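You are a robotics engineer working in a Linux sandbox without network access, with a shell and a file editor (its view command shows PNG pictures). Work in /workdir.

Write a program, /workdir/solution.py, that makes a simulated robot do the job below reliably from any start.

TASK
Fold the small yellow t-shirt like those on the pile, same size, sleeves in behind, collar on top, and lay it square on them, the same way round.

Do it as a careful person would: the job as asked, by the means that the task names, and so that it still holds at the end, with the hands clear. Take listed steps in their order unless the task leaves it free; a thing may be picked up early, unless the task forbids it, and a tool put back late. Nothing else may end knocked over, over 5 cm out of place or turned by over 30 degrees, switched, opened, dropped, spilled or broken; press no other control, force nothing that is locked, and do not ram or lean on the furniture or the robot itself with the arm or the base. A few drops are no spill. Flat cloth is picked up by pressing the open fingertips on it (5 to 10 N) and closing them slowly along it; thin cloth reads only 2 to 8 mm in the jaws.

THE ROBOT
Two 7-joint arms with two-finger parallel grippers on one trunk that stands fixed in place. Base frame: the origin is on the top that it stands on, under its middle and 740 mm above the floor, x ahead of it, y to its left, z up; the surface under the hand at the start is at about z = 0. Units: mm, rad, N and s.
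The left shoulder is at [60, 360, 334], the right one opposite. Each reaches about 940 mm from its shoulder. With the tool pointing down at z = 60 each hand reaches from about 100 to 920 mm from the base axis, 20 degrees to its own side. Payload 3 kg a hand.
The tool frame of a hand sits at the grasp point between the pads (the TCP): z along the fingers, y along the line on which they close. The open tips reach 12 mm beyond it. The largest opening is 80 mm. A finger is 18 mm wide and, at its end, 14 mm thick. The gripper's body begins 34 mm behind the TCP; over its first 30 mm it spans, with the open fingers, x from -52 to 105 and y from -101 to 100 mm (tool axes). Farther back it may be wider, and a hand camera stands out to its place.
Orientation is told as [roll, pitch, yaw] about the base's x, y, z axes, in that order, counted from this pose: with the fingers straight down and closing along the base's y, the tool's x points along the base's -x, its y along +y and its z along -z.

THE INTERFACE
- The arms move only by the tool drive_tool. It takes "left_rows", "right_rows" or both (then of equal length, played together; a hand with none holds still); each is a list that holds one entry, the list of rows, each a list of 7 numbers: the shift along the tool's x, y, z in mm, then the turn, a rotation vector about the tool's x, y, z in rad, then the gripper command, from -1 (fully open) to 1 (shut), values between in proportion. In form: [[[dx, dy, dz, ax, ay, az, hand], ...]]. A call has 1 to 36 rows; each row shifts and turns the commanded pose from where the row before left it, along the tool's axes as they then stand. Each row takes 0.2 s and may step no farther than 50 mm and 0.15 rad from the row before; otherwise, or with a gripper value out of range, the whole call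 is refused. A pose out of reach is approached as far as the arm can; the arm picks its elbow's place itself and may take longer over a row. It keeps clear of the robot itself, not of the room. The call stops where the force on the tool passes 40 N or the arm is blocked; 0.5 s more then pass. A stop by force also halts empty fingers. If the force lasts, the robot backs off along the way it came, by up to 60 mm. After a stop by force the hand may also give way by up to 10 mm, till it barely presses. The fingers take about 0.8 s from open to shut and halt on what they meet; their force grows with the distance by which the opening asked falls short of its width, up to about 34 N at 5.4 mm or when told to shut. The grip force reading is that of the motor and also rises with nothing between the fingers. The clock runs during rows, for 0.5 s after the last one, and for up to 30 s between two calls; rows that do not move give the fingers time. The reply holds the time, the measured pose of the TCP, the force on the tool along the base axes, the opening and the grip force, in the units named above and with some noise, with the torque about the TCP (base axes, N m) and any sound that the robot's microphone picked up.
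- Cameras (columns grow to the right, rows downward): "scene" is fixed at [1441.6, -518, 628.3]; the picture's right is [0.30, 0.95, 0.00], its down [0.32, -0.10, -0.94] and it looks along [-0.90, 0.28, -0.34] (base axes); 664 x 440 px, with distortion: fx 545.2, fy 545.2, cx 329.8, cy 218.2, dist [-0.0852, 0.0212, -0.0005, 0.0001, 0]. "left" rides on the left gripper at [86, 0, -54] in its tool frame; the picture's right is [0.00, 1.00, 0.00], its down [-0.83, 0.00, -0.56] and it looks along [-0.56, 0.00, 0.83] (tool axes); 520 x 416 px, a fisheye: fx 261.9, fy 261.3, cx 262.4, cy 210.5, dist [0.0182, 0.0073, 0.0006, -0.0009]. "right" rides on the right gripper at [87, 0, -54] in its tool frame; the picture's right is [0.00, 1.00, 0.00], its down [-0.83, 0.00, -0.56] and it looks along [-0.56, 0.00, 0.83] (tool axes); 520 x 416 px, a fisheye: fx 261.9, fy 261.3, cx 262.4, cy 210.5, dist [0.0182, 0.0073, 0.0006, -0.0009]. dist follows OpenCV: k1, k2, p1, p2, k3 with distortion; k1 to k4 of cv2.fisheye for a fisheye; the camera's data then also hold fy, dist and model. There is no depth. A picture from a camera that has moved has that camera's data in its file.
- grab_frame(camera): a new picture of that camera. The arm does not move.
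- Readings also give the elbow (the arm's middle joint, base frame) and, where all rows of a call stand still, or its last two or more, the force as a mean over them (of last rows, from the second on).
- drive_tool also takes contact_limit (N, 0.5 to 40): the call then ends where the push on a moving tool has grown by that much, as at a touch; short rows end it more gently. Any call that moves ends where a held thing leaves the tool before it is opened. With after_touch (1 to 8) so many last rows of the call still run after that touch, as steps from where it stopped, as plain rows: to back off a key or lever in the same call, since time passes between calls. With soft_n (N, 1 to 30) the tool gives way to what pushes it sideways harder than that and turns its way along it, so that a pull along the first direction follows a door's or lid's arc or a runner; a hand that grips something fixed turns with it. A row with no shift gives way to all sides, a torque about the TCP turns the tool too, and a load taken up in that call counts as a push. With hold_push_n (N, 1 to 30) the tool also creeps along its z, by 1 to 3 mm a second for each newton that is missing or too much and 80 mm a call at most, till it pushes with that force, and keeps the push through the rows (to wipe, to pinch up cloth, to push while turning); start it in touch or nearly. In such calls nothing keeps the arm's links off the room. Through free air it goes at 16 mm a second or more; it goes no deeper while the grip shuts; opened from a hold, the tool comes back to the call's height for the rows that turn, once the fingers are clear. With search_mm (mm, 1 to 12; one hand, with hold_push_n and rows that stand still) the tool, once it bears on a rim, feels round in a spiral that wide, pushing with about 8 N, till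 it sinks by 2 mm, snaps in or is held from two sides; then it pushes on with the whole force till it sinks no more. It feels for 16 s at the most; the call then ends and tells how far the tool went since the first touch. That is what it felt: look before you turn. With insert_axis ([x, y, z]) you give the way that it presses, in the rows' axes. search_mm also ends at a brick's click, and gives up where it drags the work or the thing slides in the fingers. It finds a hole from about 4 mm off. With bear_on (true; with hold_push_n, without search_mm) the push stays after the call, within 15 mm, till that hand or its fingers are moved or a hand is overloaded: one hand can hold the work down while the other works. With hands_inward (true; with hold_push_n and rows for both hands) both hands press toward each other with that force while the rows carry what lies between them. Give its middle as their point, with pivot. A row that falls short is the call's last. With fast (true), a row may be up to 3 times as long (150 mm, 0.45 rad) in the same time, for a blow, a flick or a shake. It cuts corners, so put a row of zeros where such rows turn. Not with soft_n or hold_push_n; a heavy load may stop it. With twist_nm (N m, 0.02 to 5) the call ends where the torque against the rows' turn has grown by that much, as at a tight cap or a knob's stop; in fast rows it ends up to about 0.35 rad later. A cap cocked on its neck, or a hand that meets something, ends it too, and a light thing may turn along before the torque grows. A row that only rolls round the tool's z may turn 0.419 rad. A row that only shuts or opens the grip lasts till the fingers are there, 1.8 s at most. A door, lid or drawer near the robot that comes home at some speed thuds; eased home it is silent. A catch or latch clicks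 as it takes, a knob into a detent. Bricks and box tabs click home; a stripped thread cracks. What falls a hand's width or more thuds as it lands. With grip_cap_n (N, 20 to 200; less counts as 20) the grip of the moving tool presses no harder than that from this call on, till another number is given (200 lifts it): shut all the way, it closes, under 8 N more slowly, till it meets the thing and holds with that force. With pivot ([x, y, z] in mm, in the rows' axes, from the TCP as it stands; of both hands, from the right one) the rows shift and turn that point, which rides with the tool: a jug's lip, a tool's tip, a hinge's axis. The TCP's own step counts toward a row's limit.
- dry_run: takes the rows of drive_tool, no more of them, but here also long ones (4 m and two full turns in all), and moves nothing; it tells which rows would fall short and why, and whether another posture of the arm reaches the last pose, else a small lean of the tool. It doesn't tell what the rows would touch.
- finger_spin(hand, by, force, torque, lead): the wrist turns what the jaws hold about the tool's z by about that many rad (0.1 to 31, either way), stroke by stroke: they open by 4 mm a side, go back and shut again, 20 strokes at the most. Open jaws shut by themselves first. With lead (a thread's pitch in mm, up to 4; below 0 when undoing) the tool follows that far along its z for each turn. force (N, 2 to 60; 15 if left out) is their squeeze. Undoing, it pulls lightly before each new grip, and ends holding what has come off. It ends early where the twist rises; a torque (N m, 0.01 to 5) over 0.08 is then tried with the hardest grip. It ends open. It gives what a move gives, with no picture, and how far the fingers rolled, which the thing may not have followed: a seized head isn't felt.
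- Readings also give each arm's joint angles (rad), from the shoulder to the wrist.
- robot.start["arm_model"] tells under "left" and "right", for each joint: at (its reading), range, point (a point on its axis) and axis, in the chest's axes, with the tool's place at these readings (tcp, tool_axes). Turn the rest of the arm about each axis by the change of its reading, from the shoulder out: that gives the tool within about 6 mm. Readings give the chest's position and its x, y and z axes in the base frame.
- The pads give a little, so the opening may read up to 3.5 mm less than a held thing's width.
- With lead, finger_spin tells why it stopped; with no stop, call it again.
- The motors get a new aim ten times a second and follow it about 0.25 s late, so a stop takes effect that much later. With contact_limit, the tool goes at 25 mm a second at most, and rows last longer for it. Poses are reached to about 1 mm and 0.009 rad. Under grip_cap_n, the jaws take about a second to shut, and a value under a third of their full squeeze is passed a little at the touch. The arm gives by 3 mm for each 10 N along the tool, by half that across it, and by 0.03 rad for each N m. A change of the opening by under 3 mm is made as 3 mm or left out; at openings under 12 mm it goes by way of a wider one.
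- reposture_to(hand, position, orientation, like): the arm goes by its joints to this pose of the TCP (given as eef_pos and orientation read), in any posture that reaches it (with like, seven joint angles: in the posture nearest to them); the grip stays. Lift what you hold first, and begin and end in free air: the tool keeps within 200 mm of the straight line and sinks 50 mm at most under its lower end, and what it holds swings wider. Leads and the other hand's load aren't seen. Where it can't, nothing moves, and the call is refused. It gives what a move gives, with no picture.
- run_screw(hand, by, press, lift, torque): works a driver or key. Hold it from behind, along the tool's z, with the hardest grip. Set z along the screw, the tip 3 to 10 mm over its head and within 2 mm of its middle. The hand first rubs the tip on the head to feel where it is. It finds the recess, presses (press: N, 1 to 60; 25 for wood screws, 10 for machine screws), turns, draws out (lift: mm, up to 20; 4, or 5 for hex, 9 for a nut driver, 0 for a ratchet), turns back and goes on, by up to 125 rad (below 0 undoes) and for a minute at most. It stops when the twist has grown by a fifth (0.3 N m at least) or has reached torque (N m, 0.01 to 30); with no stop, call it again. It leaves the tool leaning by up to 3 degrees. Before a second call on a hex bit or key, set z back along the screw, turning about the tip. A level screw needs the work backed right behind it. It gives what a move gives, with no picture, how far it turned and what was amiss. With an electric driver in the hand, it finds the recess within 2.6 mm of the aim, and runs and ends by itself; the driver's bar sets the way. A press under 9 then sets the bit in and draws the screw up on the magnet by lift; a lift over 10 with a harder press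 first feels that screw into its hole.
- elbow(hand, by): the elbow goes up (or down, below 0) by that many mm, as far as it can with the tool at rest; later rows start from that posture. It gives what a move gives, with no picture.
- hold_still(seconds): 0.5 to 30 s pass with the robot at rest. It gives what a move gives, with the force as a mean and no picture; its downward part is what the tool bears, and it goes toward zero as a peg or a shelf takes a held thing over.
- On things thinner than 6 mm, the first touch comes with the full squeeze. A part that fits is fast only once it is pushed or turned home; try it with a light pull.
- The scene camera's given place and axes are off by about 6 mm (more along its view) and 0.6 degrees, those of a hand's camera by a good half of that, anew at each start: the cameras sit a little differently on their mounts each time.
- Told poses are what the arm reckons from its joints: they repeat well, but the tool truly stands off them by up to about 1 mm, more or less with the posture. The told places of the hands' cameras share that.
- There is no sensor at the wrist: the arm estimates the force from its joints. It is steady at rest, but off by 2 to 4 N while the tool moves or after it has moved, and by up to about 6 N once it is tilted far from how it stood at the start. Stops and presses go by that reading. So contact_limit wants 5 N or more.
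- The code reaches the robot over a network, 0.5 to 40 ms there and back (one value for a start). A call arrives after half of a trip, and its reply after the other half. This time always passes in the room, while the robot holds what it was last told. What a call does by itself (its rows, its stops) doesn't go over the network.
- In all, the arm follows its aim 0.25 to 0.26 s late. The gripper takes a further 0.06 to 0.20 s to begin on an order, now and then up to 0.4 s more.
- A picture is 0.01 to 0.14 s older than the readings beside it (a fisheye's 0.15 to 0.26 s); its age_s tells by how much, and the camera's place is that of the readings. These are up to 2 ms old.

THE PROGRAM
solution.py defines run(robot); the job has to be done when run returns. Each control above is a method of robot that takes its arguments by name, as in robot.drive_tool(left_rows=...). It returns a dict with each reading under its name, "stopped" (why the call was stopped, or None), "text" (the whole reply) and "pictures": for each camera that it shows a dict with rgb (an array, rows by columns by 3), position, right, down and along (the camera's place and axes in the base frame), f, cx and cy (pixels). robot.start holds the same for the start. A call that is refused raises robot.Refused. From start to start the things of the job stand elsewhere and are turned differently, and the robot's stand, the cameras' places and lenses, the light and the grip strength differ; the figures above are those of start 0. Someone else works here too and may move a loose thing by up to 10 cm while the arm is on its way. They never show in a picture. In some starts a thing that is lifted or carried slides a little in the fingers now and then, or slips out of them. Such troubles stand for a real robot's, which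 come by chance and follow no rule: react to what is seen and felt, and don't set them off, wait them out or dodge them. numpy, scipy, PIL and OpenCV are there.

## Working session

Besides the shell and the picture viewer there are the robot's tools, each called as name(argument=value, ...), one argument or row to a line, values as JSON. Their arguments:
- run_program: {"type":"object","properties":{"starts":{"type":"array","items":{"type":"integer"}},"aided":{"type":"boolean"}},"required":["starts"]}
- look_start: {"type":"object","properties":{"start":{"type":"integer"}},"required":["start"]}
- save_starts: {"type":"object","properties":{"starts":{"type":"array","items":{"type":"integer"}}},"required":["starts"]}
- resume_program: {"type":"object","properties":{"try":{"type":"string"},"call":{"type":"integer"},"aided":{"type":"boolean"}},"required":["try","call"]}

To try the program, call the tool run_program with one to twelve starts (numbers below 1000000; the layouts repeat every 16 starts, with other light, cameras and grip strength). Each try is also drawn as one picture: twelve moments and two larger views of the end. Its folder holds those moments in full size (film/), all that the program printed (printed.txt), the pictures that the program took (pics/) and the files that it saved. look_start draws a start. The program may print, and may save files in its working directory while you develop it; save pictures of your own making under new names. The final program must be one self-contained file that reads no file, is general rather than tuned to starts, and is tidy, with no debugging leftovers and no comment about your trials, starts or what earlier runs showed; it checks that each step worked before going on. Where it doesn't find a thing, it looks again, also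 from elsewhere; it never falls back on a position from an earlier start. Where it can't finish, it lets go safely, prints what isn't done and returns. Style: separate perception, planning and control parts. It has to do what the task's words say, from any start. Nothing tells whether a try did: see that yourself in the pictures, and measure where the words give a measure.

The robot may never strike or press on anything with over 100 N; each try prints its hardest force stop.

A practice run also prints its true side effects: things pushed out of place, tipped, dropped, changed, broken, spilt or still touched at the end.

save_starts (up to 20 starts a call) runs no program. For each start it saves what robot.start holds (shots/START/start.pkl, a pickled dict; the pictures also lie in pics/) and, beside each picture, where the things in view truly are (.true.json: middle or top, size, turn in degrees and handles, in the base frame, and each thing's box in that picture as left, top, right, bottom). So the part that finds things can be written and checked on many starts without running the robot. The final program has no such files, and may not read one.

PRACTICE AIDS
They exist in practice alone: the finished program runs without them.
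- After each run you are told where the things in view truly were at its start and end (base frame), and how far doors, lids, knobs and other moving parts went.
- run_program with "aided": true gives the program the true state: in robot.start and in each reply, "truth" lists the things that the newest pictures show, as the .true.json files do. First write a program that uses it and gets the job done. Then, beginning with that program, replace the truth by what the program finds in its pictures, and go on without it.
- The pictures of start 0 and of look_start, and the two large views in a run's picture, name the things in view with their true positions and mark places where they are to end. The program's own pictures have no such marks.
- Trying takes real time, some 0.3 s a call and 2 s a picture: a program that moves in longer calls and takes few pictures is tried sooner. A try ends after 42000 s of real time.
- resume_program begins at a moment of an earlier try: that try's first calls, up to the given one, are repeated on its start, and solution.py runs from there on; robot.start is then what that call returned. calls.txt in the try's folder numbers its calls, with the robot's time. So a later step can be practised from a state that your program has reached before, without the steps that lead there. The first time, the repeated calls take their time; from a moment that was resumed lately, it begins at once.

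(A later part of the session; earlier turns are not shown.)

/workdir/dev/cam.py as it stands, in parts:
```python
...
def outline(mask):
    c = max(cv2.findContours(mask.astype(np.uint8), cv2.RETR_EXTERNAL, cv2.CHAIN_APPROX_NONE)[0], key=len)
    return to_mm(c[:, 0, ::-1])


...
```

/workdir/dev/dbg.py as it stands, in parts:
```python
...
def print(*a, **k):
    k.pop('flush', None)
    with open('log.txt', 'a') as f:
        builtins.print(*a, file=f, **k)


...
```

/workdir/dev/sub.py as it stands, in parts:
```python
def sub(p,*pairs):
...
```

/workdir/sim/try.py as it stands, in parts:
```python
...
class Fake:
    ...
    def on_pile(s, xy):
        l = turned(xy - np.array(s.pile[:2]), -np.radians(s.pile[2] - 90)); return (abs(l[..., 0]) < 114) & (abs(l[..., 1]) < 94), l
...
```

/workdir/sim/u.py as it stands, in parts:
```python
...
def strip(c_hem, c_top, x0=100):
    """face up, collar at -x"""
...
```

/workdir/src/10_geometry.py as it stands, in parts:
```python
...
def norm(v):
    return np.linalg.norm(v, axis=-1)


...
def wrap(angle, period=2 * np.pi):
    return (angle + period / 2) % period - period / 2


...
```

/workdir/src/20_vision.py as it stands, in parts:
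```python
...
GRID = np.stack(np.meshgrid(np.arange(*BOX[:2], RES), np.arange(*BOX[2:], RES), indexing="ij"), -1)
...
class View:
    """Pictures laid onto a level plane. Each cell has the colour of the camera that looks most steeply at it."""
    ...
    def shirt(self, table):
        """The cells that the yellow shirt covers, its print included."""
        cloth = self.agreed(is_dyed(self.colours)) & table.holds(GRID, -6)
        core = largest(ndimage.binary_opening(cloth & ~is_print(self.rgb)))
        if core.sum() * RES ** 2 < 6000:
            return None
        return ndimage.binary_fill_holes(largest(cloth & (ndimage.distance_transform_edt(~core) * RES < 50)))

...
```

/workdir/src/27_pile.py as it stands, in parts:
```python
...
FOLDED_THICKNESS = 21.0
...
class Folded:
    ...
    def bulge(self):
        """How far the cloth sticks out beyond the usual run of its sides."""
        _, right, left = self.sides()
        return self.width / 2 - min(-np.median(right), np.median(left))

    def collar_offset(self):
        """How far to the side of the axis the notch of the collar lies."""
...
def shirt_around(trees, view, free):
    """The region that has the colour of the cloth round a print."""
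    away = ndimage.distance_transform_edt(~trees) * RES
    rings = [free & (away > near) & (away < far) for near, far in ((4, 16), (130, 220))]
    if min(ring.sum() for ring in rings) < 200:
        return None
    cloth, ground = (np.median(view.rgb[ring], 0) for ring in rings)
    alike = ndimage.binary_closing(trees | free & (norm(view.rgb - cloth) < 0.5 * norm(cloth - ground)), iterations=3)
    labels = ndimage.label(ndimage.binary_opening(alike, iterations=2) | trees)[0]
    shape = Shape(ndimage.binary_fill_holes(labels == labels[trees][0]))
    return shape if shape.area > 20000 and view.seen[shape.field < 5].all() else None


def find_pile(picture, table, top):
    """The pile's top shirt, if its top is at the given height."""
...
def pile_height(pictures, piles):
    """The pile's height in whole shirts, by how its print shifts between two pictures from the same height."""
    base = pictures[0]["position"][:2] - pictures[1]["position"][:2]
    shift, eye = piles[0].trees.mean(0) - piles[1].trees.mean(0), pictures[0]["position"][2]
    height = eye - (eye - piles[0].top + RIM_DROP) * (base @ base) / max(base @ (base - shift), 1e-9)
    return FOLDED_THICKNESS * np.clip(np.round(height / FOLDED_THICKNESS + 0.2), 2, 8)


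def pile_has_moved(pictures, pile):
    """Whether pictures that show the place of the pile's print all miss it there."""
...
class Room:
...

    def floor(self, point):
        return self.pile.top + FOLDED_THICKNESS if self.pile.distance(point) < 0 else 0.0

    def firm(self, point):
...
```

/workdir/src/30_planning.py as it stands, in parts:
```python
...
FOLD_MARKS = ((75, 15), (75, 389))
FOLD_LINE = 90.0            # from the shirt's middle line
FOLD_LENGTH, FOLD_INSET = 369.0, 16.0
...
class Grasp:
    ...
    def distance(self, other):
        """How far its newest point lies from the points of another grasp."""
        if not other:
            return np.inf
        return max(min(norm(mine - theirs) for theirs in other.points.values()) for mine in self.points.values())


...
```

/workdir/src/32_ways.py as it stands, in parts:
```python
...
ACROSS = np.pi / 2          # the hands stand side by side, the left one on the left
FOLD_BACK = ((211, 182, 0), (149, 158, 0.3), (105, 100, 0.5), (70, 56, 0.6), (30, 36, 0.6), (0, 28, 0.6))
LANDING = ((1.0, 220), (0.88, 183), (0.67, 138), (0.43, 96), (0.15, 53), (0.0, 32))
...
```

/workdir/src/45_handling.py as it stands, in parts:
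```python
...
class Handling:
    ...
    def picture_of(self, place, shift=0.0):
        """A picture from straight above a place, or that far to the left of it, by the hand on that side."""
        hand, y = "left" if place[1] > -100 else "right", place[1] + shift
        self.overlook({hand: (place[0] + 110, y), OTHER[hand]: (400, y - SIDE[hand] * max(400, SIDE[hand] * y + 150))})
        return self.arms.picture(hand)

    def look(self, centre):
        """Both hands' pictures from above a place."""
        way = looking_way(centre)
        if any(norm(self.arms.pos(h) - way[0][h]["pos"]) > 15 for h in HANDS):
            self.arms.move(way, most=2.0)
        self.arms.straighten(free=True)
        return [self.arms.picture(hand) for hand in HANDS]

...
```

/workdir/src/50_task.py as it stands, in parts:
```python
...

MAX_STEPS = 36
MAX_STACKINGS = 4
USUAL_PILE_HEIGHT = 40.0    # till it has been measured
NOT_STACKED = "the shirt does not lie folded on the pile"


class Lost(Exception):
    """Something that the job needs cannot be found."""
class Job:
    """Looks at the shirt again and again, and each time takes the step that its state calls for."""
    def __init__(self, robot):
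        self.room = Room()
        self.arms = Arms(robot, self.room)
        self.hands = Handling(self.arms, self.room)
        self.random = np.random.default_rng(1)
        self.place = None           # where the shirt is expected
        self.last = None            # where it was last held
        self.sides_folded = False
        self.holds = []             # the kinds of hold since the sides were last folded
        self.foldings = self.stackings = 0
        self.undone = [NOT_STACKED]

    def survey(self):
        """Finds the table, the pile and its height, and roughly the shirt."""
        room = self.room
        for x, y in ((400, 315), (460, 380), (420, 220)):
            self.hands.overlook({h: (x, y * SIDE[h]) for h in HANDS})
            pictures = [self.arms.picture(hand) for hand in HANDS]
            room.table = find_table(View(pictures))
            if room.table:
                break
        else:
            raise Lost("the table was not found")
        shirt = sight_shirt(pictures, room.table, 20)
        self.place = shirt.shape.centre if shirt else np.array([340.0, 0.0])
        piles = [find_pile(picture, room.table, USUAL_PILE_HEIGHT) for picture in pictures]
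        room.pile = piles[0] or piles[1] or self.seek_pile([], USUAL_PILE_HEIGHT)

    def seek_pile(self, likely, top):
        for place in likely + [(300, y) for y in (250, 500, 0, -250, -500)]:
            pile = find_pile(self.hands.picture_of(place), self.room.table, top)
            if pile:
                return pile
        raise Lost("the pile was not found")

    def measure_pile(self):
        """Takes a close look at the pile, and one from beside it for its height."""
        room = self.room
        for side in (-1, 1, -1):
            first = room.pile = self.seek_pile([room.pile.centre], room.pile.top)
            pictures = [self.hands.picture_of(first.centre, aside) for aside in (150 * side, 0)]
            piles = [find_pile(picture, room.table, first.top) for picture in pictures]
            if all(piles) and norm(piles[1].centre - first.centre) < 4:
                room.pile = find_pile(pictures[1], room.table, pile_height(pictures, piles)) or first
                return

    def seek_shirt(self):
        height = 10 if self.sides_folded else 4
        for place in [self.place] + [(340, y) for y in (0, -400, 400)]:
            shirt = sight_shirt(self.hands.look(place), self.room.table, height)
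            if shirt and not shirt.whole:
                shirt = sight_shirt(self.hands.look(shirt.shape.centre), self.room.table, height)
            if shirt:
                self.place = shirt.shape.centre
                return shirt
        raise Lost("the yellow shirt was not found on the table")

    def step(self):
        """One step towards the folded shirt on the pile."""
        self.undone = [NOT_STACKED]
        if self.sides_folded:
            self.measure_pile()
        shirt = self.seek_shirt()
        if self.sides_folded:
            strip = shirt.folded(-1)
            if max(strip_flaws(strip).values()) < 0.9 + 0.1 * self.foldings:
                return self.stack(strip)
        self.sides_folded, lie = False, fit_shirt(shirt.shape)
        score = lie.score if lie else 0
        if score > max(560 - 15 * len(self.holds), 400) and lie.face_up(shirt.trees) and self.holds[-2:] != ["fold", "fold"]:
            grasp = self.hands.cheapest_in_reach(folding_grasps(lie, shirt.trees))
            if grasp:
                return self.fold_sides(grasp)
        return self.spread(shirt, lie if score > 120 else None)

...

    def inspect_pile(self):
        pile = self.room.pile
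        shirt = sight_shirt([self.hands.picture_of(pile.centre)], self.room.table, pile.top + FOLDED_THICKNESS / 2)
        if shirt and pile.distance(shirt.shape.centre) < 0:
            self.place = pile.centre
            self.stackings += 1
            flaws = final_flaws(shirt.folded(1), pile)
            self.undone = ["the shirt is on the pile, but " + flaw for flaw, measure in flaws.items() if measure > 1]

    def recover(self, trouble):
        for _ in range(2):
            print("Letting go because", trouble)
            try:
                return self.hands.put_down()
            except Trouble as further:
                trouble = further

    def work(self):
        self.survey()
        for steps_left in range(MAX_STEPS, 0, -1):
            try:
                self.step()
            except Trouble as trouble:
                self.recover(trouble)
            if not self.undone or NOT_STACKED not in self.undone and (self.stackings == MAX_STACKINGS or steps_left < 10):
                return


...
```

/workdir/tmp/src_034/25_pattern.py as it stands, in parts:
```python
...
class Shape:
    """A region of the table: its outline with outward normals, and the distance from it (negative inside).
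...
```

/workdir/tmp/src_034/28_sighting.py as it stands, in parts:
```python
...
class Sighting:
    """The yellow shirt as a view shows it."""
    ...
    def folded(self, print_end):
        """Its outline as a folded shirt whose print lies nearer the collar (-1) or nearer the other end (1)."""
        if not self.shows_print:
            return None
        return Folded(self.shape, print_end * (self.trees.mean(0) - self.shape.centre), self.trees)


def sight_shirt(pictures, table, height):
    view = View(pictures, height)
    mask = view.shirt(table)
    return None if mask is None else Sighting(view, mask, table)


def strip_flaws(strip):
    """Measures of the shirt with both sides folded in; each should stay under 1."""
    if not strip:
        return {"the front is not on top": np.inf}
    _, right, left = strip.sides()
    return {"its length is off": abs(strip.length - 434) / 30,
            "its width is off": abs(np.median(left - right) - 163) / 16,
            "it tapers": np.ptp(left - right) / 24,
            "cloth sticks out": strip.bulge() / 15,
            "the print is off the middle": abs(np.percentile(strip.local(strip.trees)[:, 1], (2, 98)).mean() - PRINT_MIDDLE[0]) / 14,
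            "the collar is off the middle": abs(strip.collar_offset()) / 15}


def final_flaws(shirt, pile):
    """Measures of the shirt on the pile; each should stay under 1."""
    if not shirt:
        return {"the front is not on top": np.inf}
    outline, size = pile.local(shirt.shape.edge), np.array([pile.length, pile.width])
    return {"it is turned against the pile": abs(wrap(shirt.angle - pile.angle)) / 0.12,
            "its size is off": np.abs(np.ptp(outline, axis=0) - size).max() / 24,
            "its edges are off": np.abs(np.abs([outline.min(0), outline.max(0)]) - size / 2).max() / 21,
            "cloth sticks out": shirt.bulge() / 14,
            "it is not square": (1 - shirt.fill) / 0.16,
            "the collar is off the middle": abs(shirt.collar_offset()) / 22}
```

```bash
cd /workdir && cat src/40_control.py src/10_geometry.py src/20_vision.py; cat dev/x1.py dev/x2.py dev/b.sh dev/sub.py; cat dev/dbg.py
```

```text
# ---------------------------------------------------------------- control: the arms

MAX_ROWS = 36
SHUT = 0.0
THINNEST = 1.2              # an opening that shows cloth between shut fingers


class Arms:
    """Moves the hands through waypoints in the base frame."""

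    def __init__(self, robot, room):
        self.robot, self.room = robot, room
        self.state = dict(robot.start)
        chest = np.array(self.state["chest position"])
        self.chains = {h: Chain(h, robot.start["arm_model"][h], chest) for h in HANDS}
        self.aim = {}
        for hand in HANDS:
            self.take_reading(hand, SHUT if self.state[hand + "_grasp_force"] > 10 else self.width(hand))

    def pos(self, hand):
        return np.array(self.state[hand + "_eef_pos"], float)

    def width(self, hand):
        return self.state[hand + "_grip_width"]

    def holds(self, hand):
        return self.aim[hand].gap == SHUT and self.width(hand) > THINNEST

    def force(self, hand):
        return np.array(self.state[hand + "_ft_force"], float)

    def joints(self, hand):
        return np.array(self.state[hand + "_joint angles"], float)

    def picture(self, camera):
        return self.robot.grab_frame(camera=camera)["pictures"][camera]

    def take_reading(self, hand, gap):
        """Goes on from where the hand truly is."""
        frame = rpy(*self.state[hand + "_orientation"])
        near = self.aim[hand].yaw if hand in self.aim else middle_yaw(hand, self.pos(hand))
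        yaw, tilt, lean = Rotation.from_matrix(DOWN @ frame).as_euler("ZXY")
        self.aim[hand] = Posture(self.pos(hand), near + wrap(-yaw - near), np.array([tilt, lean]), frame, gap, None, None)

    def postures(self):
        return {h: self.aim[h]._replace(joints=self.joints(h), balls=self.chains[h].body(self.joints(h)[None])[2][0])
                for h in HANDS}

    def plan(self, way, level=False):
        return plan_rows(self.chains, self.room, self.postures(), way, level)

    def move(self, *ways, level=False, most=1.25):
        """Plays the first of the ways that is easy, else the easiest. With level, the fingertips end side by side."""
        rows, strain = None, np.inf
        for way in ways:
            if strain > 0.9:
                rows, strain = min((rows, strain), self.plan(way, level), key=lambda plan: plan[1])
        if strain > most:
            raise Trouble("the arms cannot follow the way safely")
        for first in range(0, max(map(len, rows.values())), MAX_ROWS):
            if not self.drive({h: r[first:first + MAX_ROWS] for h, r in rows.items()}):
                raise Trouble(self.state["stopped"] or "a move fell short")

    def drive(self, postures, **options):
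        rows = {}
        for hand, sequence in postures.items():
            listed = []
            for posture in sequence:
                last, self.aim[hand] = self.aim[hand], posture
                row = (*(last.frame.T @ (posture.pos - last.pos)), *turn_between(last.frame, posture.frame),
                       np.clip(1 - posture.gap / 40, -1, 1))
                listed.append([float(v) for v in row])
            rows[hand + "_rows"] = [listed]
        self.state.update(self.robot.drive_tool(**rows, **options))
        arrived = not self.state["stopped"]
        for hand in postures:
            off = norm(self.aim[hand].pos - self.pos(hand))
            if off > 2.5 or options or self.state["stopped"]:
                self.take_reading(hand, self.aim[hand].gap)
            arrived &= off < 14
        return arrived

    def grip(self, hands, gap):
        return self.drive({h: [self.aim[h]._replace(gap=gap)] for h in hands})

    def travel(self, hand, pos, yaw, tilt=0.0):
        """Goes through free air by the joints, into the posture with the elbow on top."""
        pos, frame = np.asarray(pos, float), rpy(0, tilt, yaw)
        like = self.chains[hand].upright(pos, frame, yaw)
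        try:
            self.state.update(self.robot.reposture_to(
                hand=hand, position=pos.tolist(), orientation=[0.0, tilt, float(wrap(yaw))], like=like.tolist()))
        except self.robot.Refused:
            return False
        self.aim[hand] = self.aim[hand]._replace(yaw=yaw)
        self.take_reading(hand, self.aim[hand].gap)
        return norm(self.pos(hand) - pos) < 10

    def touch(self, hand, force):
        """Goes straight down till the fingertips press with that force. Tells whether they do."""
        aim = self.aim[hand]
        self.drive({hand: [aim._replace(pos=at(aim.pos, z)) for z in np.arange(aim.pos[2] - 4, 5, -4)[:MAX_ROWS]]},
                   contact_limit=force)
        return bool(self.state["stopped"])

    def straighten(self, free):
        """Brings elbows that have drifted back on top. Unless the hands are free, they rest meanwhile."""
        for hand, aim in self.aim.items():
            if abs(self.joints(hand)[2]) > 0.35 and not (free and self.travel(hand, aim.pos, aim.yaw, aim.lean[1])):
                self.state.update(self.robot.elbow(hand=hand, by=250))
from collections import namedtuple
from functools import lru_cache
from itertools import permutations, product

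import numpy as np
import cv2
from scipy import ndimage
from scipy.spatial.transform import Rotation

HANDS = ("left", "right")
OTHER = {"left": "right", "right": "left"}
SIDE = {"left": 1, "right": -1}
SHOULDER = {"left": np.array([60.0, 360.0, 334.0]), "right": np.array([60.0, -360.0, 334.0])}
DOWN = np.diag([-1.0, 1.0, -1.0])


class Trouble(Exception):
    """A step did not go as planned."""


# ---------------------------------------------------------------- geometry

def norm(v):
    return np.linalg.norm(v, axis=-1)


def unit(v):
    v = np.asarray(v, float)
    return v / np.maximum(norm(v), 1e-9)[..., None]


def perp(v):
    return np.array([-v[1], v[0]])


def cross2(a, b):
    return a[..., 0] * b[..., 1] - a[..., 1] * b[..., 0]


def turned(points, angle):
    c, s = np.cos(angle), np.sin(angle)
    return np.stack([c * points[..., 0] - s * points[..., 1], s * points[..., 0] + c * points[..., 1]], -1)


def heading(angle):
    return np.array([np.cos(angle), np.sin(angle)])


def angle_of(v):
    return np.arctan2(v[1], v[0])


def wrap(angle, period=2 * np.pi):
    return (angle + period / 2) % period - period / 2


def at(xy, z):
    return np.array([xy[0], xy[1], z], float)


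def rpy(roll=0.0, pitch=0.0, yaw=0.0):
    return Rotation.from_euler("xyz", [roll, pitch, yaw]).as_matrix() @ DOWN


def leaning(yaw, lean):
    """Tool axes: turned about the vertical, tilted about the tool's x, then leant about the line of its fingers."""
    return rpy(yaw=yaw) @ Rotation.from_euler("XY", lean).as_matrix()


def turn_between(a, b):
    """Rotation vector, in the axes of frame a, that leads to frame b."""
    return Rotation.from_matrix(a.T @ b).as_rotvec()


# ---------------------------------------------------------------- perception: pictures

BOX, RES = (-40, 660, -900, 800), 2.0      # the part of the room that is mapped (x from, to; y from, to), mm a cell
GRID = np.stack(np.meshgrid(np.arange(*BOX[:2], RES), np.arange(*BOX[2:], RES), indexing="ij"), -1)
LENS_LIMIT = 1.04           # rad from the axis of a hand's camera
FINGERS_FROM = 0.22         # rad below that axis
BLEACHING = ((210, 240), (1.0, 1.4))        # makes up for the colour that yellow loses in too much light


def project(picture, points):
    """Pixels of points in the picture of a hand's camera, and whether the points are in free view."""
    ray = points - picture["position"]
    x, y, z = (ray @ np.asarray(picture[axis]) for axis in ("right", "down", "along"))
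    radius = np.maximum(np.hypot(x, y), 1e-9)
    angle = np.arctan2(radius, z)
    scale = angle * np.polyval([*picture["dist"][::-1], 1], angle ** 2) / radius
    column, row = x * scale * picture["f"] + picture["cx"], y * scale * picture["fy"] + picture["cy"]
    free = (angle < LENS_LIMIT) & (y * scale < FINGERS_FROM) & (row > 1)
    return column, row, free & (column > 1) & (column < picture["rgb"].shape[1] - 2)


def largest(mask):
    labels, count = ndimage.label(mask)
    return labels == 1 + np.argmax(np.bincount(labels.ravel())[1:]) if count else mask


def contrast(a, b):
    return (a - b) / (a + b + 8)


def is_dyed(colours):
    """Whether colours are the yellow of the shirt or the green of its print, be the light warm or cold."""
    red, green, blue = np.moveaxis(colours, -1, 0)
    return (contrast(green, red) + contrast(green, blue)) * np.interp(green, *BLEACHING) > 0.125


def is_print(colours):
    return is_dyed(colours) & (contrast(colours[..., 1], colours[..., 0]) > 0.04)


class View:
    """Pictures laid onto a level plane. Each cell has the colour of the camera that looks most steeply at it."""

    def __init__(self, pictures, height=4.0):
        self.pictures = pictures
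        points = np.dstack([GRID, np.full(GRID.shape[:2], height)])
        colours, self.free, steep = [], [], []
        for picture in pictures:
            column, row, free = project(picture, points)
            colour = cv2.remap(picture["rgb"], column.astype(np.float32), row.astype(np.float32), cv2.INTER_LINEAR)
            colours.append(cv2.GaussianBlur(colour.astype(np.float32), (0, 0), 0.7))
            self.free.append(free)
            steep.append(free * unit(picture["position"] - points)[..., 2])
        self.colours, self.free = np.array(colours), np.array(self.free)
        self.seen = self.free.any(0)
        self.rgb = np.take_along_axis(self.colours, np.argmax(steep, 0)[None, ..., None], 0)[0] * self.seen[..., None]

    def agreed(self, masks):
        """The cells that belong to a mask in every picture that shows them."""
        return (masks | ~self.free).all(0) & self.seen

    def shirt(self, table):
        """The cells that the yellow shirt covers, its print included."""
        cloth = self.agreed(is_dyed(self.colours)) & table.holds(GRID, -6)
        core = largest(ndimage.binary_opening(cloth & ~is_print(self.rgb)))
        if core.sum() * RES ** 2 < 6000:
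            return None
        return ndimage.binary_fill_holes(largest(cloth & (ndimage.distance_transform_edt(~core) * RES < 50)))

    def print_mask(self):
        """The cells that show the green print of a shirt."""
        return ndimage.binary_opening(is_print(self.rgb))

MAX_STACKINGS, MAX_STEPS = 1, 16

MAX_STACKINGS, MAX_STEPS = 1, 1


@after(Job, "survey")
def _(r, J): J.sides_folded, J.foldings = True, 9


@after(Job, "work")
def _(r, J):
    for k in range(EXTRA):
        try:
            J.step()
        except Trouble as t:
            J.recover(t)


EXTRA = 0
cd /workdir; python3 dev/build.py src/[1-5]*.py dev/dbg.py dev/watch.py "$@"; date
def sub(p,*pairs):
    p=__import__('glob').glob('/workdir/src/'+p+'*')[0] if p[0].isdigit() else '/workdir/'+p
    s=open(p).read()
    for a,b in pairs:
        if isinstance(a,tuple):
            i=s.index(a[0]); j=s.index(a[1],i+1) if a[1] else len(s); s=s[:i]+b+s[j:]
        else:
            assert s.count(a)==1,(p,a,s.count(a)); s=s.replace(a,b)
    open(p,'w').write(s)


import time, pickle, os
T0 = time.time()
import builtins


def print(*a, **k):
    k.pop('flush', None)
    with open('log.txt', 'a') as f:
        builtins.print(*a, file=f, **k)


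LAST = {"truth": None, "calls": 0, "corners": None, "shot": 0}
MODEL = '''MODELHERE'''


class Spy:
    def __init__(self, robot):
        self._r = robot
        self.Refused = robot.Refused
        self.start = dict(robot.start)
        if "arm_model" not in self.start:
            import json
            self.start["arm_model"] = json.loads(MODEL)

    def __getattr__(self, name):
        f = getattr(self._r, name)

        def call(**kw):
            r = f(**kw)
            LAST["calls"] += 1
            if "time_s" in r:
                LAST["t"] = r["time_s"]
            if name == "grab_frame":
                LAST["truth"] = r.get("truth")
            if name == "elbow":
                h = kw["hand"]
                print("   ~", name, h, "t", r["time_s"], np.round(r[h + "_joint angles"], 1).tolist(), flush=True)
            if r.get("stopped") and not ("contact_limit" in kw and "as was asked" in r["stopped"]):
                print("   !! #%d" % LAST["calls"], r["stopped"][:120], r["left_eef_pos"], r["right_eef_pos"], flush=True)
            for h in HANDS:
                if h + "_elbow" in r and name == "drive_tool" and r[h + "_elbow"][0] < -145:
                    print("   !! elbow", h, r[h + "_elbow"], flush=True)
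            return r
        return call


_drive = Arms.drive


def drive(self, poses, **o):
    want = {h: p[-1].pos for h, p in poses.items()}
    ok = _drive(self, poses, **o)
    if not ok and not self.state["stopped"] and not o:
        print("   !! short #%d" % LAST["calls"], {h: (want[h].round().tolist(), self.pos(h).round().tolist(), np.round(self.state[h + "_joint angles"], 1).tolist()) for h in want}, flush=True)
        print("      ", [l for l in self.state["text"].split("\n") if not l.startswith(("left_", "right_", "chest", "time_s"))])
    return ok


Arms.drive = drive


def show(A, tag="", hands=HANDS):
    s = A.state
    print("%s #%d t=%.1f real=%.0f" % (tag, LAST["calls"], s["time_s"], time.time() - T0), *[f"{h[0]}: {np.round(s[h+'_eef_pos']).astype(int).tolist()} F{s[h+'_ft_force']} w{s[h+'_grip_width']}" for h in hands], flush=True)


PILES = {0:(284,188,60),1:(324,456,86),2:(343,318,113),3:(261,118,115),4:(291,416,117),5:(259,178,71),6:(299,481,85),7:(342,236,83),8:(258,98,123),9:(316,295,64),10:(310,245,77),11:(349,407,86),12:(304,263,90),13:(333,419,66),14:(313,217,83),15:(238,542,98)}


def start_id(robot):
    table = {654: 0, 436: 1, 537: 2, 554: 3, 553: 4, 357: 6, 556: 8, 573: 9, 549: 10, 437: 11, 620: 12, 488: 13, 600: 14, 435: 15}
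    p = robot.start["left_eef_pos"]
    if round(p[0]) in (484, 485):
        return 5 if p[1] < 100 else 7
    return table.get(round(p[0]), 0)


def truth(A=None, cam=None, say=True):
    if cam:
        A.picture(cam)
    for t in LAST["truth"] or []:
        if "yellow" in t["name"]:
            if say:
                print("   truth", np.round(t["own_corners"]).astype(int).tolist(), "neck", np.round(t["neck"]).astype(int).tolist(), "open", t["lies_open"], "top", t["top_z"], flush=True)
            return np.array(t["own_corners"] + [t["neck"]])


def snap(im, tag, mask=None, marks=(), corners=None, lines=()):
    im = np.ascontiguousarray(im.astype(np.uint8))
    if mask is not None and mask.any():
        cv2.drawContours(im, cv2.findContours(mask.astype(np.uint8), cv2.RETR_EXTERNAL, cv2.CHAIN_APPROX_NONE)[0], -1, (255, 255, 255), 1)
    cell = lambda p: tuple(int(round(v)) for v in ((np.array(p[:2]) - [BOX[0], BOX[2]]) / RES)[::-1])
    for p in marks:
        cv2.circle(im, cell(p), 4, (255, 0, 0), 2)
    for l in lines:
        cv2.polylines(im, [np.array([cell(p) for p in l])], True, (255, 0, 255), 1)
    if corners is not None:
        for p, n in zip(corners, ("H1", "H2", "S1", "S2", "N")):
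            cv2.circle(im, cell(p), 2, (0, 0, 0), -1)
            cv2.putText(im, n, cell(p), 0, 0.4, (0, 0, 0), 1)
    LAST["shot"] += 1
    cv2.imwrite("v%02d_%s.png" % (LAST["shot"], tag), im[:, :, ::-1])
```

```bash
cd /workdir && cat dev/watch.py dev/lg.py dev/end.py dev/build.py; cat src/22_table.py; ls runs | tail -20; cat runs/036_start35/printed.txt | tail -30
```

```text
def after(owner, name):
    def deco(g):
        f = getattr(owner, name) if owner else globals()[name]
        def call(*a, **k):
            r = f(*a, **k); g(r, *a, **k); return r
        setattr(owner, name, call) if owner else globals().__setitem__(name, call)
    return deco


def before(owner, name):
    def deco(g):
        f = getattr(owner, name)
        def call(*a, **k):
            g(*a, **k); return f(*a, **k)
        setattr(owner, name, call)
    return deco


def shoot(tag, marks=(), lines=()):
    s = LAST["shirt"]; L = LAST.pop("lie", None)
    snap(s.view.rgb, tag + ("_%d" % L.score if L else ""), None, marks, truth(), list(lines) + ([L.edge] if L and L.score > 150 else []))
    np.savez_compressed("m%02d" % LAST["shot"], mask=s.shape.mask, trees=s.trees, front=s.shape.front)


@after(None, "sight_shirt")
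def _(r, *a): LAST["shirt"] = r or LAST.get("shirt")
@after(None, "fit_shirt")
def _(r, *a): LAST["lie"] = r
@after(Job, "seek_shirt")
def _(r, J): show(J.arms, "LOOK %d" % (LAST["shot"] + 1), ())
@after(Job, "survey")
def _(r, J): print("table", J.room.table.front, J.room.table.right, "free", J.room.free_to(160).round(), "stations", round(spreading_station(J.room, 370)), round(folding_station(J.room)))
@after(Job, "measure_pile")
def _(r, J): p = J.room.pile; print("   pile", p.centre.round(), np.degrees(p.angle).round(1), p.length.round(), p.width.round(), round(p.top), "true", PILES[START % 16])
@after(None, "strip_flaws")
def _(r, s): print("   STRIP", {k.split()[1]: round(float(v), 2) for k, v in r.items()}, s and (s.length.round(), s.width.round(), np.ptp(s.sides()[1:], axis=0)[[0, 3, 6, 9, 11]].round(), "collar", s.collar_offset(), "print", s.local(s.trees.mean(0)).round(), "at", s.centre.round(), np.degrees(s.angle).round()))
@after(None, "final_flaws")
def _(r, s, p):
    print("   FINAL", {" ".join(k.split()[1:3]): round(float(v), 2) for k, v in r.items()})
    if s:
        o = p.local(s.shape.edge)
        print("   size %d x %d widths %s fill %.3f bulge %d collar %d turn %.1f from %s to %s" % (s.length, s.width, np.ptp(s.sides()[1:], axis=0)[[0, 2, 4, 6, 9, 11]].round(), s.fill, s.bulge(), s.collar_offset(), np.degrees(wrap(s.angle - p.angle)), o.min(0).round(), o.max(0).round()))
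    c = PILES[START % 16]
    for t in LAST["truth"] or []:
        if "yellow" in t["name"]:
            loc = lambda q: turned(np.array(q)[..., :2] - c[:2], -np.radians(c[2] - 90)).round().astype(int).tolist()
            print("   size true c", *loc(t["corners"]), "H", *loc(t["own_corners"]), "N", loc(t["neck"]), "top", round(t["top_z"]))
    shoot("end", lines=[np.array(c[:2]) + turned(np.array([(1, 1), (1, -1), (-1, -1), (-1, 1)]) * [114.5, 94.5], np.radians(c[2] - 90))])
@before(Handling, "spread")
def _(H, g): print("  spread", g.kind, "%.1f" % g.cost, "taut", g.taut and round(g.taut), "span", round(g.span), "angle", round(np.degrees(g.angle)), "score", round(LAST["lie"].score)); shoot(g.kind, g.points.values())
@before(Handling, "fold_sides")
def _(H, g): print("  Z taut", round(g.taut), "span", round(g.span), "angle", round(np.degrees(g.angle)), "score", round(LAST["lie"].score)); shoot("Z", g.points.values())
@before(Handling, "fold_in_half")
def _(H, g, *a): print("  U span", round(g.span), "angle", round(np.degrees(g.angle))); shoot("U", g.points.values())
@after(Handling, "lay_on_pile")
def _(r, H, *a): H.arms.picture("scene"); show(H.arms, "   stacked", ())
@after(None, "pile_has_moved")
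def _(r, *a): LAST["arms"].picture("scene"); print("   size leans", *(a.lean.round(2) for a in LAST["arms"].aim.values()))
@after(Arms, "__init__")
def _(r, A, *a): LAST["arms"] = A
@after(Handling, "nip")
def _(r, H, hands, *a): show(H.arms, "   nip", hands)
@before(Handling, "stretch")
def _(H, hung): LAST["pulls"] = []
@after(Arms, "move")
def _(r, A, *a, **k):
    if "pulls" in LAST: LAST["pulls"].append("%.1f" % (A.force("right")[1] - A.force("left")[1]))
@after(Handling, "stretch")
def _(r, H, hung): show(H.arms, "   stretched %d pulls %s" % (r.span, ",".join(LAST.pop("pulls"))))
@before(Handling, "put_down")
def _(H): show(H.arms, "   putdown pulls %s" % ",".join(LAST.pop("pulls", [])))
@before(Handling, "let_go")
def _(H, *a, **k): show(H.arms, "   let go")
@after(Arms, "plan")
def _(r, A, way, level=False):
    rows, s = r
    if s > .8 and len(rows) == 2:
        S = np.array([[A.chains[h].strains(p.joints[None], p.pos, o, A.room)[1][0] for p, o in zip(rows[h], rows[OTHER[h]])] for h in HANDS]); j, i, k = np.unravel_index(S.argmax(), S.shape)
        print("   ~ plan %.2f" % s, "level" * level, "lr"[j], "gap trunk ground limit stretch wall miss q3 q5 q6".split()[k], "%d/%d" % (i, len(S[0])), rows[HANDS[j]][i].pos.round(), rows[HANDS[j]][i].joints.round(1))


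_run = run
setup = lambda: None


def run(robot):
    global START, RUN
    RUN = os.getcwd().split("/")[-1].split("_")[0]
    START = int(os.getcwd().split("start")[-1]); setup()
    _run(Spy(robot))
    builtins.print(open("log.txt").read().split("\n")[-2], "real %d" % (time.time() - T0))
import sys,glob,re
for d in sum([sorted(glob.glob(('/workdir/tmp/fake/' if g[0]=='f' else '/workdir/runs/')+g+('' if 'start' in g else '*')),key=lambda d:int(d.split('start')[1])) for g in sys.argv[1].split(',')],[]):
    o=[]; brief=len(sys.argv)>2
    for l in open(d+'/log.txt'):
        w='/'.join(re.findall(r' w([\d.]+)',l)); t=l.split()
        if not t: continue
        if t[0]=='LOOK': n=t[1]; T=t[3]
        elif t[0]=='spread': o.append(' %s:%s'%(n,t[1])+('' if brief else '(%s)'%t[2]))
        elif t[0] in 'ZU': o.append(' %s:%s'%(n,t[0]))
        elif t[0]=='nip' and not brief: o.append(' '+w)
        elif t[0]=='putdown' and not brief: o.append(' '+w+' '+(t[2] if t[2][0]!='#' else ''))
        elif t[0]=='Letting': o.append(' <SLIP>' if 'slipped' in l or 'left the' in l else ' <%s>'%l[19:60].strip())
        elif t[0] in('STRIP','FINAL'):
            v=eval(l[l.index('{'):l.index('}')+1],{'inf':9}); k=max(v,key=v.get); o.append(' %s %s %.2f'%(t[0],k,v[k])+('' if brief or t[0]=='FINAL' else re.sub(r"np.float\d+|array|[()',]|\.0?\b|\.(?=\W)",'',l[l.index('}')+1:]).rstrip().replace('  ',' ')))
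        elif t[0] in('size','!!','While') or t[0]=='pile' and not brief: o.append(' {'+' '.join(t)[:125].replace('. ',' ')+'}')
        elif t[0] in('Not','The'): o.append(' => '+l.strip()[:9]+' '+T)
    print(d.split('/')[-1].replace('_start',':'),''.join(o))
import sys,cv2,json,glob,numpy as np
exec(open('/workdir/dev/dbg.py').read().split('\n')[[l.startswith('PILES') for l in open('/workdir/dev/dbg.py').read().split('\n')].index(True)])
ims=[]; W,Hh=int(sys.argv[3]) if len(sys.argv)>3 else 300,0
def crop(f,p,half,H):
    c=json.load(open(f[:-3]+'json')); im=cv2.imread(f)
    r=np.array(p,float)-c['position']; x,y,z=(r@c[k] for k in ('right','down','along'))
    s=1/z if 'scene' in f else np.arctan2(np.hypot(x,y),z)/np.hypot(x,y)
    if 'scene' in f: s*=1-.0852*((x*s)**2+(y*s)**2)
    u,v=x*s*c['f']+c['cx'],y*s*c['f']+c['cy']; k=W/2/(half*c['f']/np.linalg.norm(r))
    return cv2.warpAffine(im,np.array([[k,0,W/2-k*u],[0,k,H/2-k*v]]),(W,H),flags=cv2.INTER_CUBIC)
for d in sum([sorted(glob.glob('/workdir/runs/'+g+'*')) for g in sys.argv[1].split(',')],[]):
    p=PILES[int(d.split('start')[1])%16]; L=sorted(glob.glob(d+'/pics/*_left.png'))
    for f in sorted(glob.glob(d+'/pics/*_scene.png'))[::-1][:-1:2][::-1]:
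        g=[l for l in L if l>f]
        if not g: continue
        a=cv2.warpAffine(crop(g[0],(*p[:2],55),160,W),cv2.getRotationMatrix2D((W/2,W/2),270-p[2],1),(W,W))
        im=np.vstack([a,crop(f,(*p[:2],45),175,W//2)]+([crop([q for q in sorted(glob.glob(d+'/pics/*_scene.png')) if q<f][-1],(480,p[1],190),190,W*3//4)] if len(sys.argv)>4 else [])); cv2.putText(im,d.split('/')[-1],(3,13),0,.45,(0,0,255),1); ims.append(im)
cols=int(sys.argv[2]); ims+=[ims[0]*0]*(-len(ims)%cols)
cv2.imwrite('/workdir/tmp/a.png',np.vstack([np.hstack(ims[k:k+cols]) for k in range(0,len(ims),cols)]))
import sys, json, pickle
model = json.dumps(pickle.load(open('/workdir/shots/0/start.pkl', 'rb'))['arm_model'])
open('/workdir/solution.py', 'w').write(''.join(open(f).read() for f in sys.argv[1:]).replace('MODELHERE', model))
compile(open('/workdir/solution.py').read(), 's', 'exec')


class Table:
    """The top that the robot stands on: its front edge and its two ends."""

    def __init__(self, front, right, left):
        self.front, self.right, self.left = front, right, left

    def holds(self, points, margin=0.0):
        x, y = points[..., 0], points[..., 1]
        return (x < self.front - margin) & (y > self.right + margin) & (y < self.left - margin)


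def find_table(view):
    red, _, blue = np.moveaxis(view.rgb, -1, 0)
    tint = contrast(blue, red)
    near = view.seen & (GRID[..., 0] > 150) & (GRID[..., 0] < 400) & (np.abs(GRID[..., 1]) < 450)
    top = largest(ndimage.binary_opening(tint > 0.35 * np.median(tint[near]), iterations=2))
    columns = top.any(0) & view.seen[GRID[:, 0, 0] > 550].any(0)
    if columns.sum() * RES < 400:
        return None
    fronts = np.where(top, GRID[..., 0], -np.inf).max(0)[columns]
    front = np.percentile(fronts, 60)
    across = GRID[0, :, 1][top[(GRID[:, 0, 0] > 200) & (GRID[:, 0, 0] < front)].sum(0) > 10]
    return Table(front, across.min(), across.max())
026_start11
027_start11
028_start11
029_start11
030_start11
031_start11
034_start32
034_start33
034_start34
034_start35
034_start36
034_start38
034_start40
034_start44
034_start45
034_start46
034_start47
034_start9
035_start45
036_start35
Not done: the shirt does not lie folded on the pile real 2336
```

```bash
cd /workdir && cp -r src tmp/src_036 && cat > tmp/e.py <<'EOF'
exec(open('dev/sub.py').read())
sub('30',("FOLD_LINE = 90.0 ","FOLD_LINE = 88.0 "))
sub('32',("((211, 182, 0), (149, 158, 0.3), (105, 100, 0.5), (70, 56, 0.6), (30, 36, 0.6), (0, 28, 0.6))","((216, 187, 0), (153, 162, 0.3), (108, 102, 0.5), (72, 57, 0.6), (31, 36, 0.6), (0, 28, 0.6))"))
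sub('27',("shape = Shape(ndimage.binary_fill_holes(labels == labels[trees][0]))","shape = Shape(ndimage.binary_dilation(ndimage.binary_fill_holes(labels == labels[trees][0])))"))
sub('28',
 (("def sight_shirt","def strip_flaws"),'''def sight_shirt(pictures, room, height):
    """The shirt, whose outline lies at the given height above the table, unless it is on the pile."""
    view = View(pictures, height)
    mask = view.shirt(room.table)
    if mask is not None and room.on_pile(GRID[mask].mean(0)):
        view = View(pictures, room.pile.top + FOLDED_THICKNESS / 2)
        mask = view.shirt(room.table)
    return None if mask is None else Sighting(view, mask, room.table)


'''),
 ("abs(strip.length - 434)","abs(strip.length - 433)"),("np.median(left - right) - 163","np.median(left - right) - 165"),
 (("    return {\"it is turned against",None),'''    return {"it is turned against the pile": abs(wrap(shirt.angle - pile.angle)) / 0.14,
            "its size is off": np.abs(np.ptp(outline, axis=0) - size).max() / 25,
            "its edges are off": np.abs(np.abs([outline.min(0), outline.max(0)]) - size / 2).max() / 25,
            "cloth sticks out": shirt.bulge() / 15,
            "it is not square": (1 - shirt.fill) / 0.2,
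            "the collar is off the middle": abs(shirt.collar_offset()) / 22}
'''))
sub('27',("""        return self.pile.top + FOLDED_THICKNESS if self.pile.distance(point) < 0 else 0.0
""","""        return self.pile.top + FOLDED_THICKNESS if self.on_pile(point) else 0.0
"""),("    def floor(self, point):","""    def on_pile(self, point):
        return bool(self.pile) and self.pile.distance(point) < 0

    def floor(self, point):"""))
EOF
python3 tmp/e.py; python3 dev/lg.py 035,036; python3 dev/lg.py 034 b | cut -c1-600
```

```text
035:45  {pile [331 418.] -22.3 221.0 184.0 42 true (333, 419, 66)} STRIP print 0.82 443 165 [160 156 160 158 156] collar 8 print [-36  5] at [398 -34] 91 1:U 6.6/7.5 {size leans [0.09 0.03] [-0.7 -0.79]} FINAL is not 0.99 {size 225 x 184 widths [178 185 182 173 167 161.] fill 0.841 bulge 5 collar 7 turn 3.3 from [-118 -102.] to [110 83.]} {size true c [104, -72] [98, 77] [-108, 60] [-72, -99] H [-85, -53] [-74, 0] [-52, -43] [-47, 22] N [-92, 0] top 91} 3:tips(2.9) 2.6/4.8 2.9 4:tips(3.0) 5.9/3.1 => Not done: t=192.1
036:35  {pile [263 117.] 26.3 220.0 182.0 40 true (261, 118, 115)} STRIP width 0.94 445 183 [180 176 180 178 174] collar -2 print [-35 -11] at [ 391 -234] 89 1:U 8.5/5.5 {size leans [ 0.45 -0.7 ] [-0.6 -0.85]} FINAL size is 0.67 {size 222 x 198 widths [198 198 197 192 184 176.] fill 0.911 bulge 2 collar -2 turn -1.6 from [-112 -98.] to [112 100.]} {size true c [-86, -94] [99, -90] [107, 78] [-83, 95] H [-87, -57] [-77, 7] [-30, -16] [-13, 27] N [-97, 2] top 78} 3:tips(2.6) 5.3/5.9 4:tips(3.0) 4.2/5.3 => Not done: t=306.7
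034:9  1:tips {!! #18 stopped in row 1 (right hand): the force on the tool passed its limit at 54 N (the readings are from after the stop); } <stopped in row 1 (right hand): the force> 2:tips 3:tips 4:tips {!! #53 stopped in row 2 (right hand): the force on the tool passed its limit at 48 N (the readings are from after the stop); } 5:side {!! #68 stopped in row 2 (right hand): the force on the tool passed its limit at 59 N (the readings are from after the stop); } 6:Z STRIP collar 0.40 7:U {size leans [ 0.69 -0.71] [-0.25 -0.67]} FINAL is turned 3.47 {size 235 x 171 widths [136 159 165 132 125
034:32  1:tips 2:tips 3:tips 4:tips 5:hem 6:side 7:side 8:tips 9:tips 10:hem 11:side 12:side {!! #157 stopped in row 2 (right hand): the force on the tool passed its limit at 51 N (the readings are from after the stop);} 13:Z STRIP length 0.38 14:U {size leans [ 0.45 -0.65] [-0.4 -0.66]} FINAL collar is 1.18 {size 220 x 196 widths [189 192 190 186 182 178.] fill 0.901 bulge 5 collar 26 turn 1.2 from [-109 -111.] to [114 84.]} {size true c [111, -95] [101, 79] [-92, 82] [-75, -106] H [-55, -111] [-76, -5] [-27, -48] [-45, 6] N [-96, 9] top 84} => Not done: t=413.5
034:33  1:tips {!! #19 stopped in row 1 (left hand): the held thing left the tool; the commanded pose is now the measured one [427.6, 97.0, 4} <SLIP> 2:tips 3:tips 4:tips 5:top 6:side 7:Z STRIP print 1.20 8:tips 9:side 10:side 11:top 12:side 13:top 14:side 15:Z STRIP print 0.79 16:U {size leans [0.12 0.1 ] [-0.44 -0.99]} FINAL edges are 1.07 {size 220 x 189 widths [186 188 186 180 172 164.] fill 0.895 bulge 5 collar 2 turn 4.5 from [-108 -114.] to [116 78.]} {size true c [-76, -113] [116, -83] [106, 71] [-101, 62] H [-49, -54] [-57, -12] [-30, -54] [-39, 3] N [-90, -22] top 80} => Not done: t=
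034:34  1:tips 2:side 3:Z STRIP print 0.81 4:U {size leans [ 0.07 -0.22] [-0.34 -0.88]} FINAL is not 0.96 {size 235 x 193 widths [191 193 188 181 168 165.] fill 0.847 bulge 6 collar -1 turn 1.2 from [-121 -98.] to [117 96.]} {size true c [-90, -90] [118, -67] [95, 85] [-98, 89] H [-99, -57] [-105, 44] [-56, -4] [-27, 40] N [-95, 2] top 89} => The shirt t=103.6
034:35  1:tips <SLIP> 2:tips 3:tips 4:side 5:side 6:Z STRIP width 0.95 7:U {size leans [ 0.45 -0.65] [-0.66 -0.92]} FINAL size is 1.70 {size 223 x 222 widths [219 222 218 204 189 179.] fill 0.825 bulge 10 collar -17 turn -3.9 from [-108 -104.] to [112 12} {size true c [-78, -98] [108, -72] [102, 88] [-79, 102] H [-71, -54] [-79, 50] [-54, 14] [-25, 27] N [-93, -3] top 82} => Not done: t=222.4
034:36  1:tips {!! #18 stopped in row 1 (right hand): the held thing left the tool; the commanded pose is now the measured one [428.6, 97.8, } <SLIP> 2:tips 3:top 4:side 5:top 6:Z STRIP width 0.58 7:U {size leans [ 0.45 -1.11] [-0.08 -0.77]} FINAL is not 0.61 {size 225 x 188 widths [187 188 184 180 173 172.] fill 0.902 bulge 5 collar 4 turn 3.9 from [-108 -92.] to [116 100.]} {size true c [-78, -95] [110, -72] [104, 98] [-100, 86] H [-70, -21] [-74, 36] [-33, -42] [-51, 46] N [-89, -7] top 82} => The shirt t=222.2
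034:38  1:tips <the fingers did not get hold of the cloth> 2:tips 3:tips 4:tips 5:Z STRIP collar 1.00 6:tips 7:side 8:side 9:Z STRIP collar 0.53 10:U {size leans [0.16 0.19] [-0.47 -0.88]} FINAL edges are 0.73 {size 220 x 193 widths [189 194 193 191 183 180.] fill 0.902 bulge 1 collar 0 turn -2.0 from [-100 -99.] to [124 96.]} {size true c [107, -96] [121, 79] [-74, 80] [-70, -94] H [-82, -50] [-67, 55] [-28, -6] [-19, 31] N [-81, -6] top 82} => The shirt t=300.4
034:40  1:tips 2:top 3:side 4:tips 5:tips 6:tips {!! #87 stopped in row 2 (right hand): the force on the tool passed its limit at 47 N (the readings are from after the stop); } 7:tips 8:tips {!! #120 stopped in row 2 (right hand): the force on the tool passed its limit at 47 N (the readings are from after the stop);} 9:Z STRIP collar 0.67 10:U {size leans [ 0.51 -0.65] [-0.65 -0.45]} FINAL size is 1.52 {size 231 x 218 widths [216 215 218 212 196 188.] fill 0.869 bulge 3 collar -20 turn -1.7 from [-117 -103.] to [111 117} {size true c [-94, -97] [106, -79] [94, 93] [-84, 111] H [-88, -42] [-56,
034:44  1:tips 2:tips 3:side 4:side 5:Z STRIP tapers 0.42 6:U {size leans [ 0.3 -0.36] [-0.4 -0.73]} FINAL edges are 0.97 {size 217 x 183 widths [180 182 179 175 165 160.] fill 0.888 bulge 4 collar 5 turn 6.0 from [-105 -110.] to [117 73.]} {size true c [-71, -108] [116, -86] [109, 64] [-95, 63] H [-35, -71] [-62, 8] [-25, -21] [-27, 41] N [-89, -21] top 83} => The shirt t=167.9
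034:45  1:tips 2:side 3:Z STRIP collar 0.87 4:U {size leans [ 0.73 -0.81] [-0.54 -0.83]} FINAL collar is 1.14 {size 228 x 184 widths [181 181 179 174 169 163.] fill 0.843 bulge 4 collar 25 turn 6.5 from [-119 -111.] to [118 76.]} {size true c [116, -69] [104, 73] [-103, 62] [-58, -110] H [-67, -87] [-85, -9] [-14, -63] [-36, 24] N [-87, 4] top 84} => Not done: t=103.8
034:46  1:tips 2:top 3:side 4:side 5:side 6:Z STRIP print 0.58 7:U {size leans [ 0.34 -0.48] [-0.4 -0.71]} FINAL is not 0.83 {size 222 x 198 widths [198 198 194 182 170 164.] fill 0.867 bulge 7 collar 14 turn 5.0 from [-118 -108.] to [110 92.]} {size true c [105, -73] [99, 86] [-97, 78] [-86, -114] H [-86, -114] [-79, 8] [-45, 10] [-45, 34] N [-100, 0] top 83} => The shirt t=203.2
034:47  1:tips 2:tips 3:side 4:Z STRIP sticks 0.61 5:U {size leans [0.22 0.08] [-0.07 -1.12]} FINAL is turned 0.85 {size 214 x 184 widths [182 184 182 174 161 161.] fill 0.876 bulge 5 collar 5 turn 5.9 from [-124 -104.] to [93 83.]} {size true c [-100, -101] [91, -71] [73, 84] [-116, 80] H [-75, -27] [-77, -14] [-57, -19] [-70, 43] N [-116, -13] top 86} => The shirt t=128.8
```

```bash
cd /workdir && cat > tmp/e.py <<'EOF'
exec(open('dev/sub.py').read())
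sub('50',
("MAX_STEPS = 36\nMAX_STACKINGS = 4\n","MAX_STEPS = 70\nSTEPS_TO_REDO = 25          # steps that must be left to take the shirt back off the pile\nGOOD_ENOUGH = (0.75, 0.85, 0.95, 1.0, np.inf)       # the largest flaw that is let pass, stacking by stacking\n"),
("        self.undone = [NOT_STACKED]\n\n    def survey","        self.flaws = None           # those of the shirt, while it is on the pile\n\n    def survey"),
('NOT_STACKED = "the shirt does not lie folded on the pile"\n',''),
("sight_shirt(pictures, room.table, 20)","sight_shirt(pictures, room, 20)"),
(("        room.pile = piles[0] or","    def step("),'''        room.pile = piles[0] or piles[1] or self.seek_pile([], USUAL_PILE_HEIGHT)
        if not room.pile:
            raise Lost("the pile was not found")

    def seek_pile(self, likely, top):
        for place in likely + [(300, y) for y in (250, 500, 0, -250, -500)]:
            pile = find_pile(self.hands.picture_of(place), self.room.table, top)
            if pile:
                return pile
        return None

    def follow_pile(self):
        room = self.room
        room.pile = self.seek_pile([room.pile.centre], room.pile.top) or room.pile

    def measure_pile(self):
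        """Takes a close look at the pile, and one from beside it for its height."""
        room = self.room
        for side in (-1, 1, -1):
            self.follow_pile()
            first = room.pile
            pictures = [self.hands.picture_of(first.centre, aside) for aside in (150 * side, 0)]
            piles = [find_pile(picture, room.table, first.top) for picture in pictures]
            if all(piles) and norm(piles[1].centre - first.centre) < 4:
                room.pile = find_pile(pictures[1], room.table, pile_height(pictures, piles)) or first
                return

    def sight(self, place):
        """Looks at a place with both hands, and keeps track of the pile meanwhile."""
        pictures = self.hands.look(place)
        if pile_has_moved(pictures, self.room.pile):
            self.follow_pile()
            pictures = self.hands.look(place)
        return sight_shirt(pictures, self.room, 10 if self.sides_folded else 4)

    def seek_shirt(self):
        for place in [self.place] + [(340, y) for y in (0, -400, 400)]:
            shirt = self.sight(place)
            if shirt and not shirt.whole:
                shirt = self.sight(shirt.shape.centre)
            if shirt:
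                self.place = shirt.shape.centre
                return shirt
        raise Lost("the yellow shirt was not found on the table")

'''),
("        self.undone = [NOT_STACKED]\n        if self.sides","        self.flaws = None\n        if self.sides"),
(("    def inspect_pile","    def recover"),'''    def inspect_pile(self):
        room = self.room
        shirt = sight_shirt([self.hands.picture_of(room.pile.centre)], room, 10)
        if shirt and room.on_pile(shirt.shape.centre):
            self.place, self.flaws = room.pile.centre, final_flaws(shirt.folded(1), room.pile)
            self.stackings += 1

'''),
(("            if not self.undone or",None),'''            if self.flaws and (max(self.flaws.values()) <= GOOD_ENOUGH[self.stackings - 1] or steps_left < STEPS_TO_REDO):
                return

    def report(self):
        if not self.flaws:
            return "Not done: the shirt does not lie folded on the pile."
        flaws = [flaw for flaw, measure in self.flaws.items() if measure > 1]
        return f"Not done: the shirt is on the pile, but {', '.join(flaws)}." if flaws else "The shirt lies folded on the pile."


def run(robot):
    job = Job(robot)
    try:
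        job.work()
    except (Lost, Trouble, robot.Refused) as reason:
        job.recover(reason)
    print(job.report())
'''))
EOF
python3 tmp/e.py; cat dev/off.py; cat dev/f.sh; cat runs/036_start35/calls.txt | sed -n 78,125p | cut -c1-120
```

```text
exec(open('/workdir/dev/tools.py').read()); ld=load; sh=sheet
for f in sorted(glob.glob('/workdir/src/[1-3]*.py')): exec(open(f).read())
def looks(run):
    """pairs of hand pictures taken one after the other"""
    fs=[f for f in sorted(glob.glob(run+'/pics/*_left.png')) if not os.path.basename(f).startswith('000')]; out=[]
    for f in fs:
        n=int(os.path.basename(f)[:3]); g=run+'/pics/%03d_right.png'%(n+1)
        if os.path.exists(g): out.append((n,[ld(f),ld(g)]))
    return out
# usage: f.sh SEED START START [pre]
cd /workdir/sim; export OMP_NUM_THREADS=1 OPENBLAS_NUM_THREADS=1
LAYERS=1 timeout 560 python3 try.py $2 $1 $4 > ../tmp/o1 2>&1 &
LAYERS=1 timeout 560 python3 try.py $3 $1 $4 > ../tmp/o2 2>&1; wait; tail -12 ../tmp/o1; tail -12 ../tmp/o2
78 174.2 s drive_tool
79 180.7 s drive_tool
80 182.7 s drive_tool
81 184.6 s drive_tool
82 186.8 s reposture_to
83 189.9 s reposture_to
84 189.9 s grab_frame
85 190.0 s grab_frame
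86 191.2 s reposture_to
87 192.9 s reposture_to
88 192.9 s grab_frame
89 194.3 s reposture_to
90 195.6 s reposture_to
91 195.6 s grab_frame
92 198.3 s reposture_to
93 200.6 s reposture_to
94 200.7 s grab_frame
95 202.7 s reposture_to
96 204.7 s reposture_to
97 204.8 s grab_frame
98 205.0 s grab_frame
99 206.4 s reposture_to
100 207.6 s reposture_to
101 207.6 s grab_frame
102 208.7 s reposture_to
103 208.7 s grab_frame
104 209.9 s reposture_to
105 212.0 s reposture_to
106 212.1 s grab_frame
107 212.3 s grab_frame
108 214.4 s reposture_to
109 215.6 s reposture_to
110 215.7 s grab_frame
111 217.7 s reposture_to
112 220.1 s reposture_to
113 220.1 s grab_frame
114 221.5 s reposture_to
115 222.8 s reposture_to
116 222.8 s grab_frame
117 226.4 s drive_tool
118 226.4 s grab_frame
119 226.5 s grab_frame
120 232.3 s drive_tool
121 234.5 s drive_tool
122 236.5 s drive_tool
123 242.3 s drive_tool
124 250.3 s drive_tool
125 251.8 s drive_tool
```

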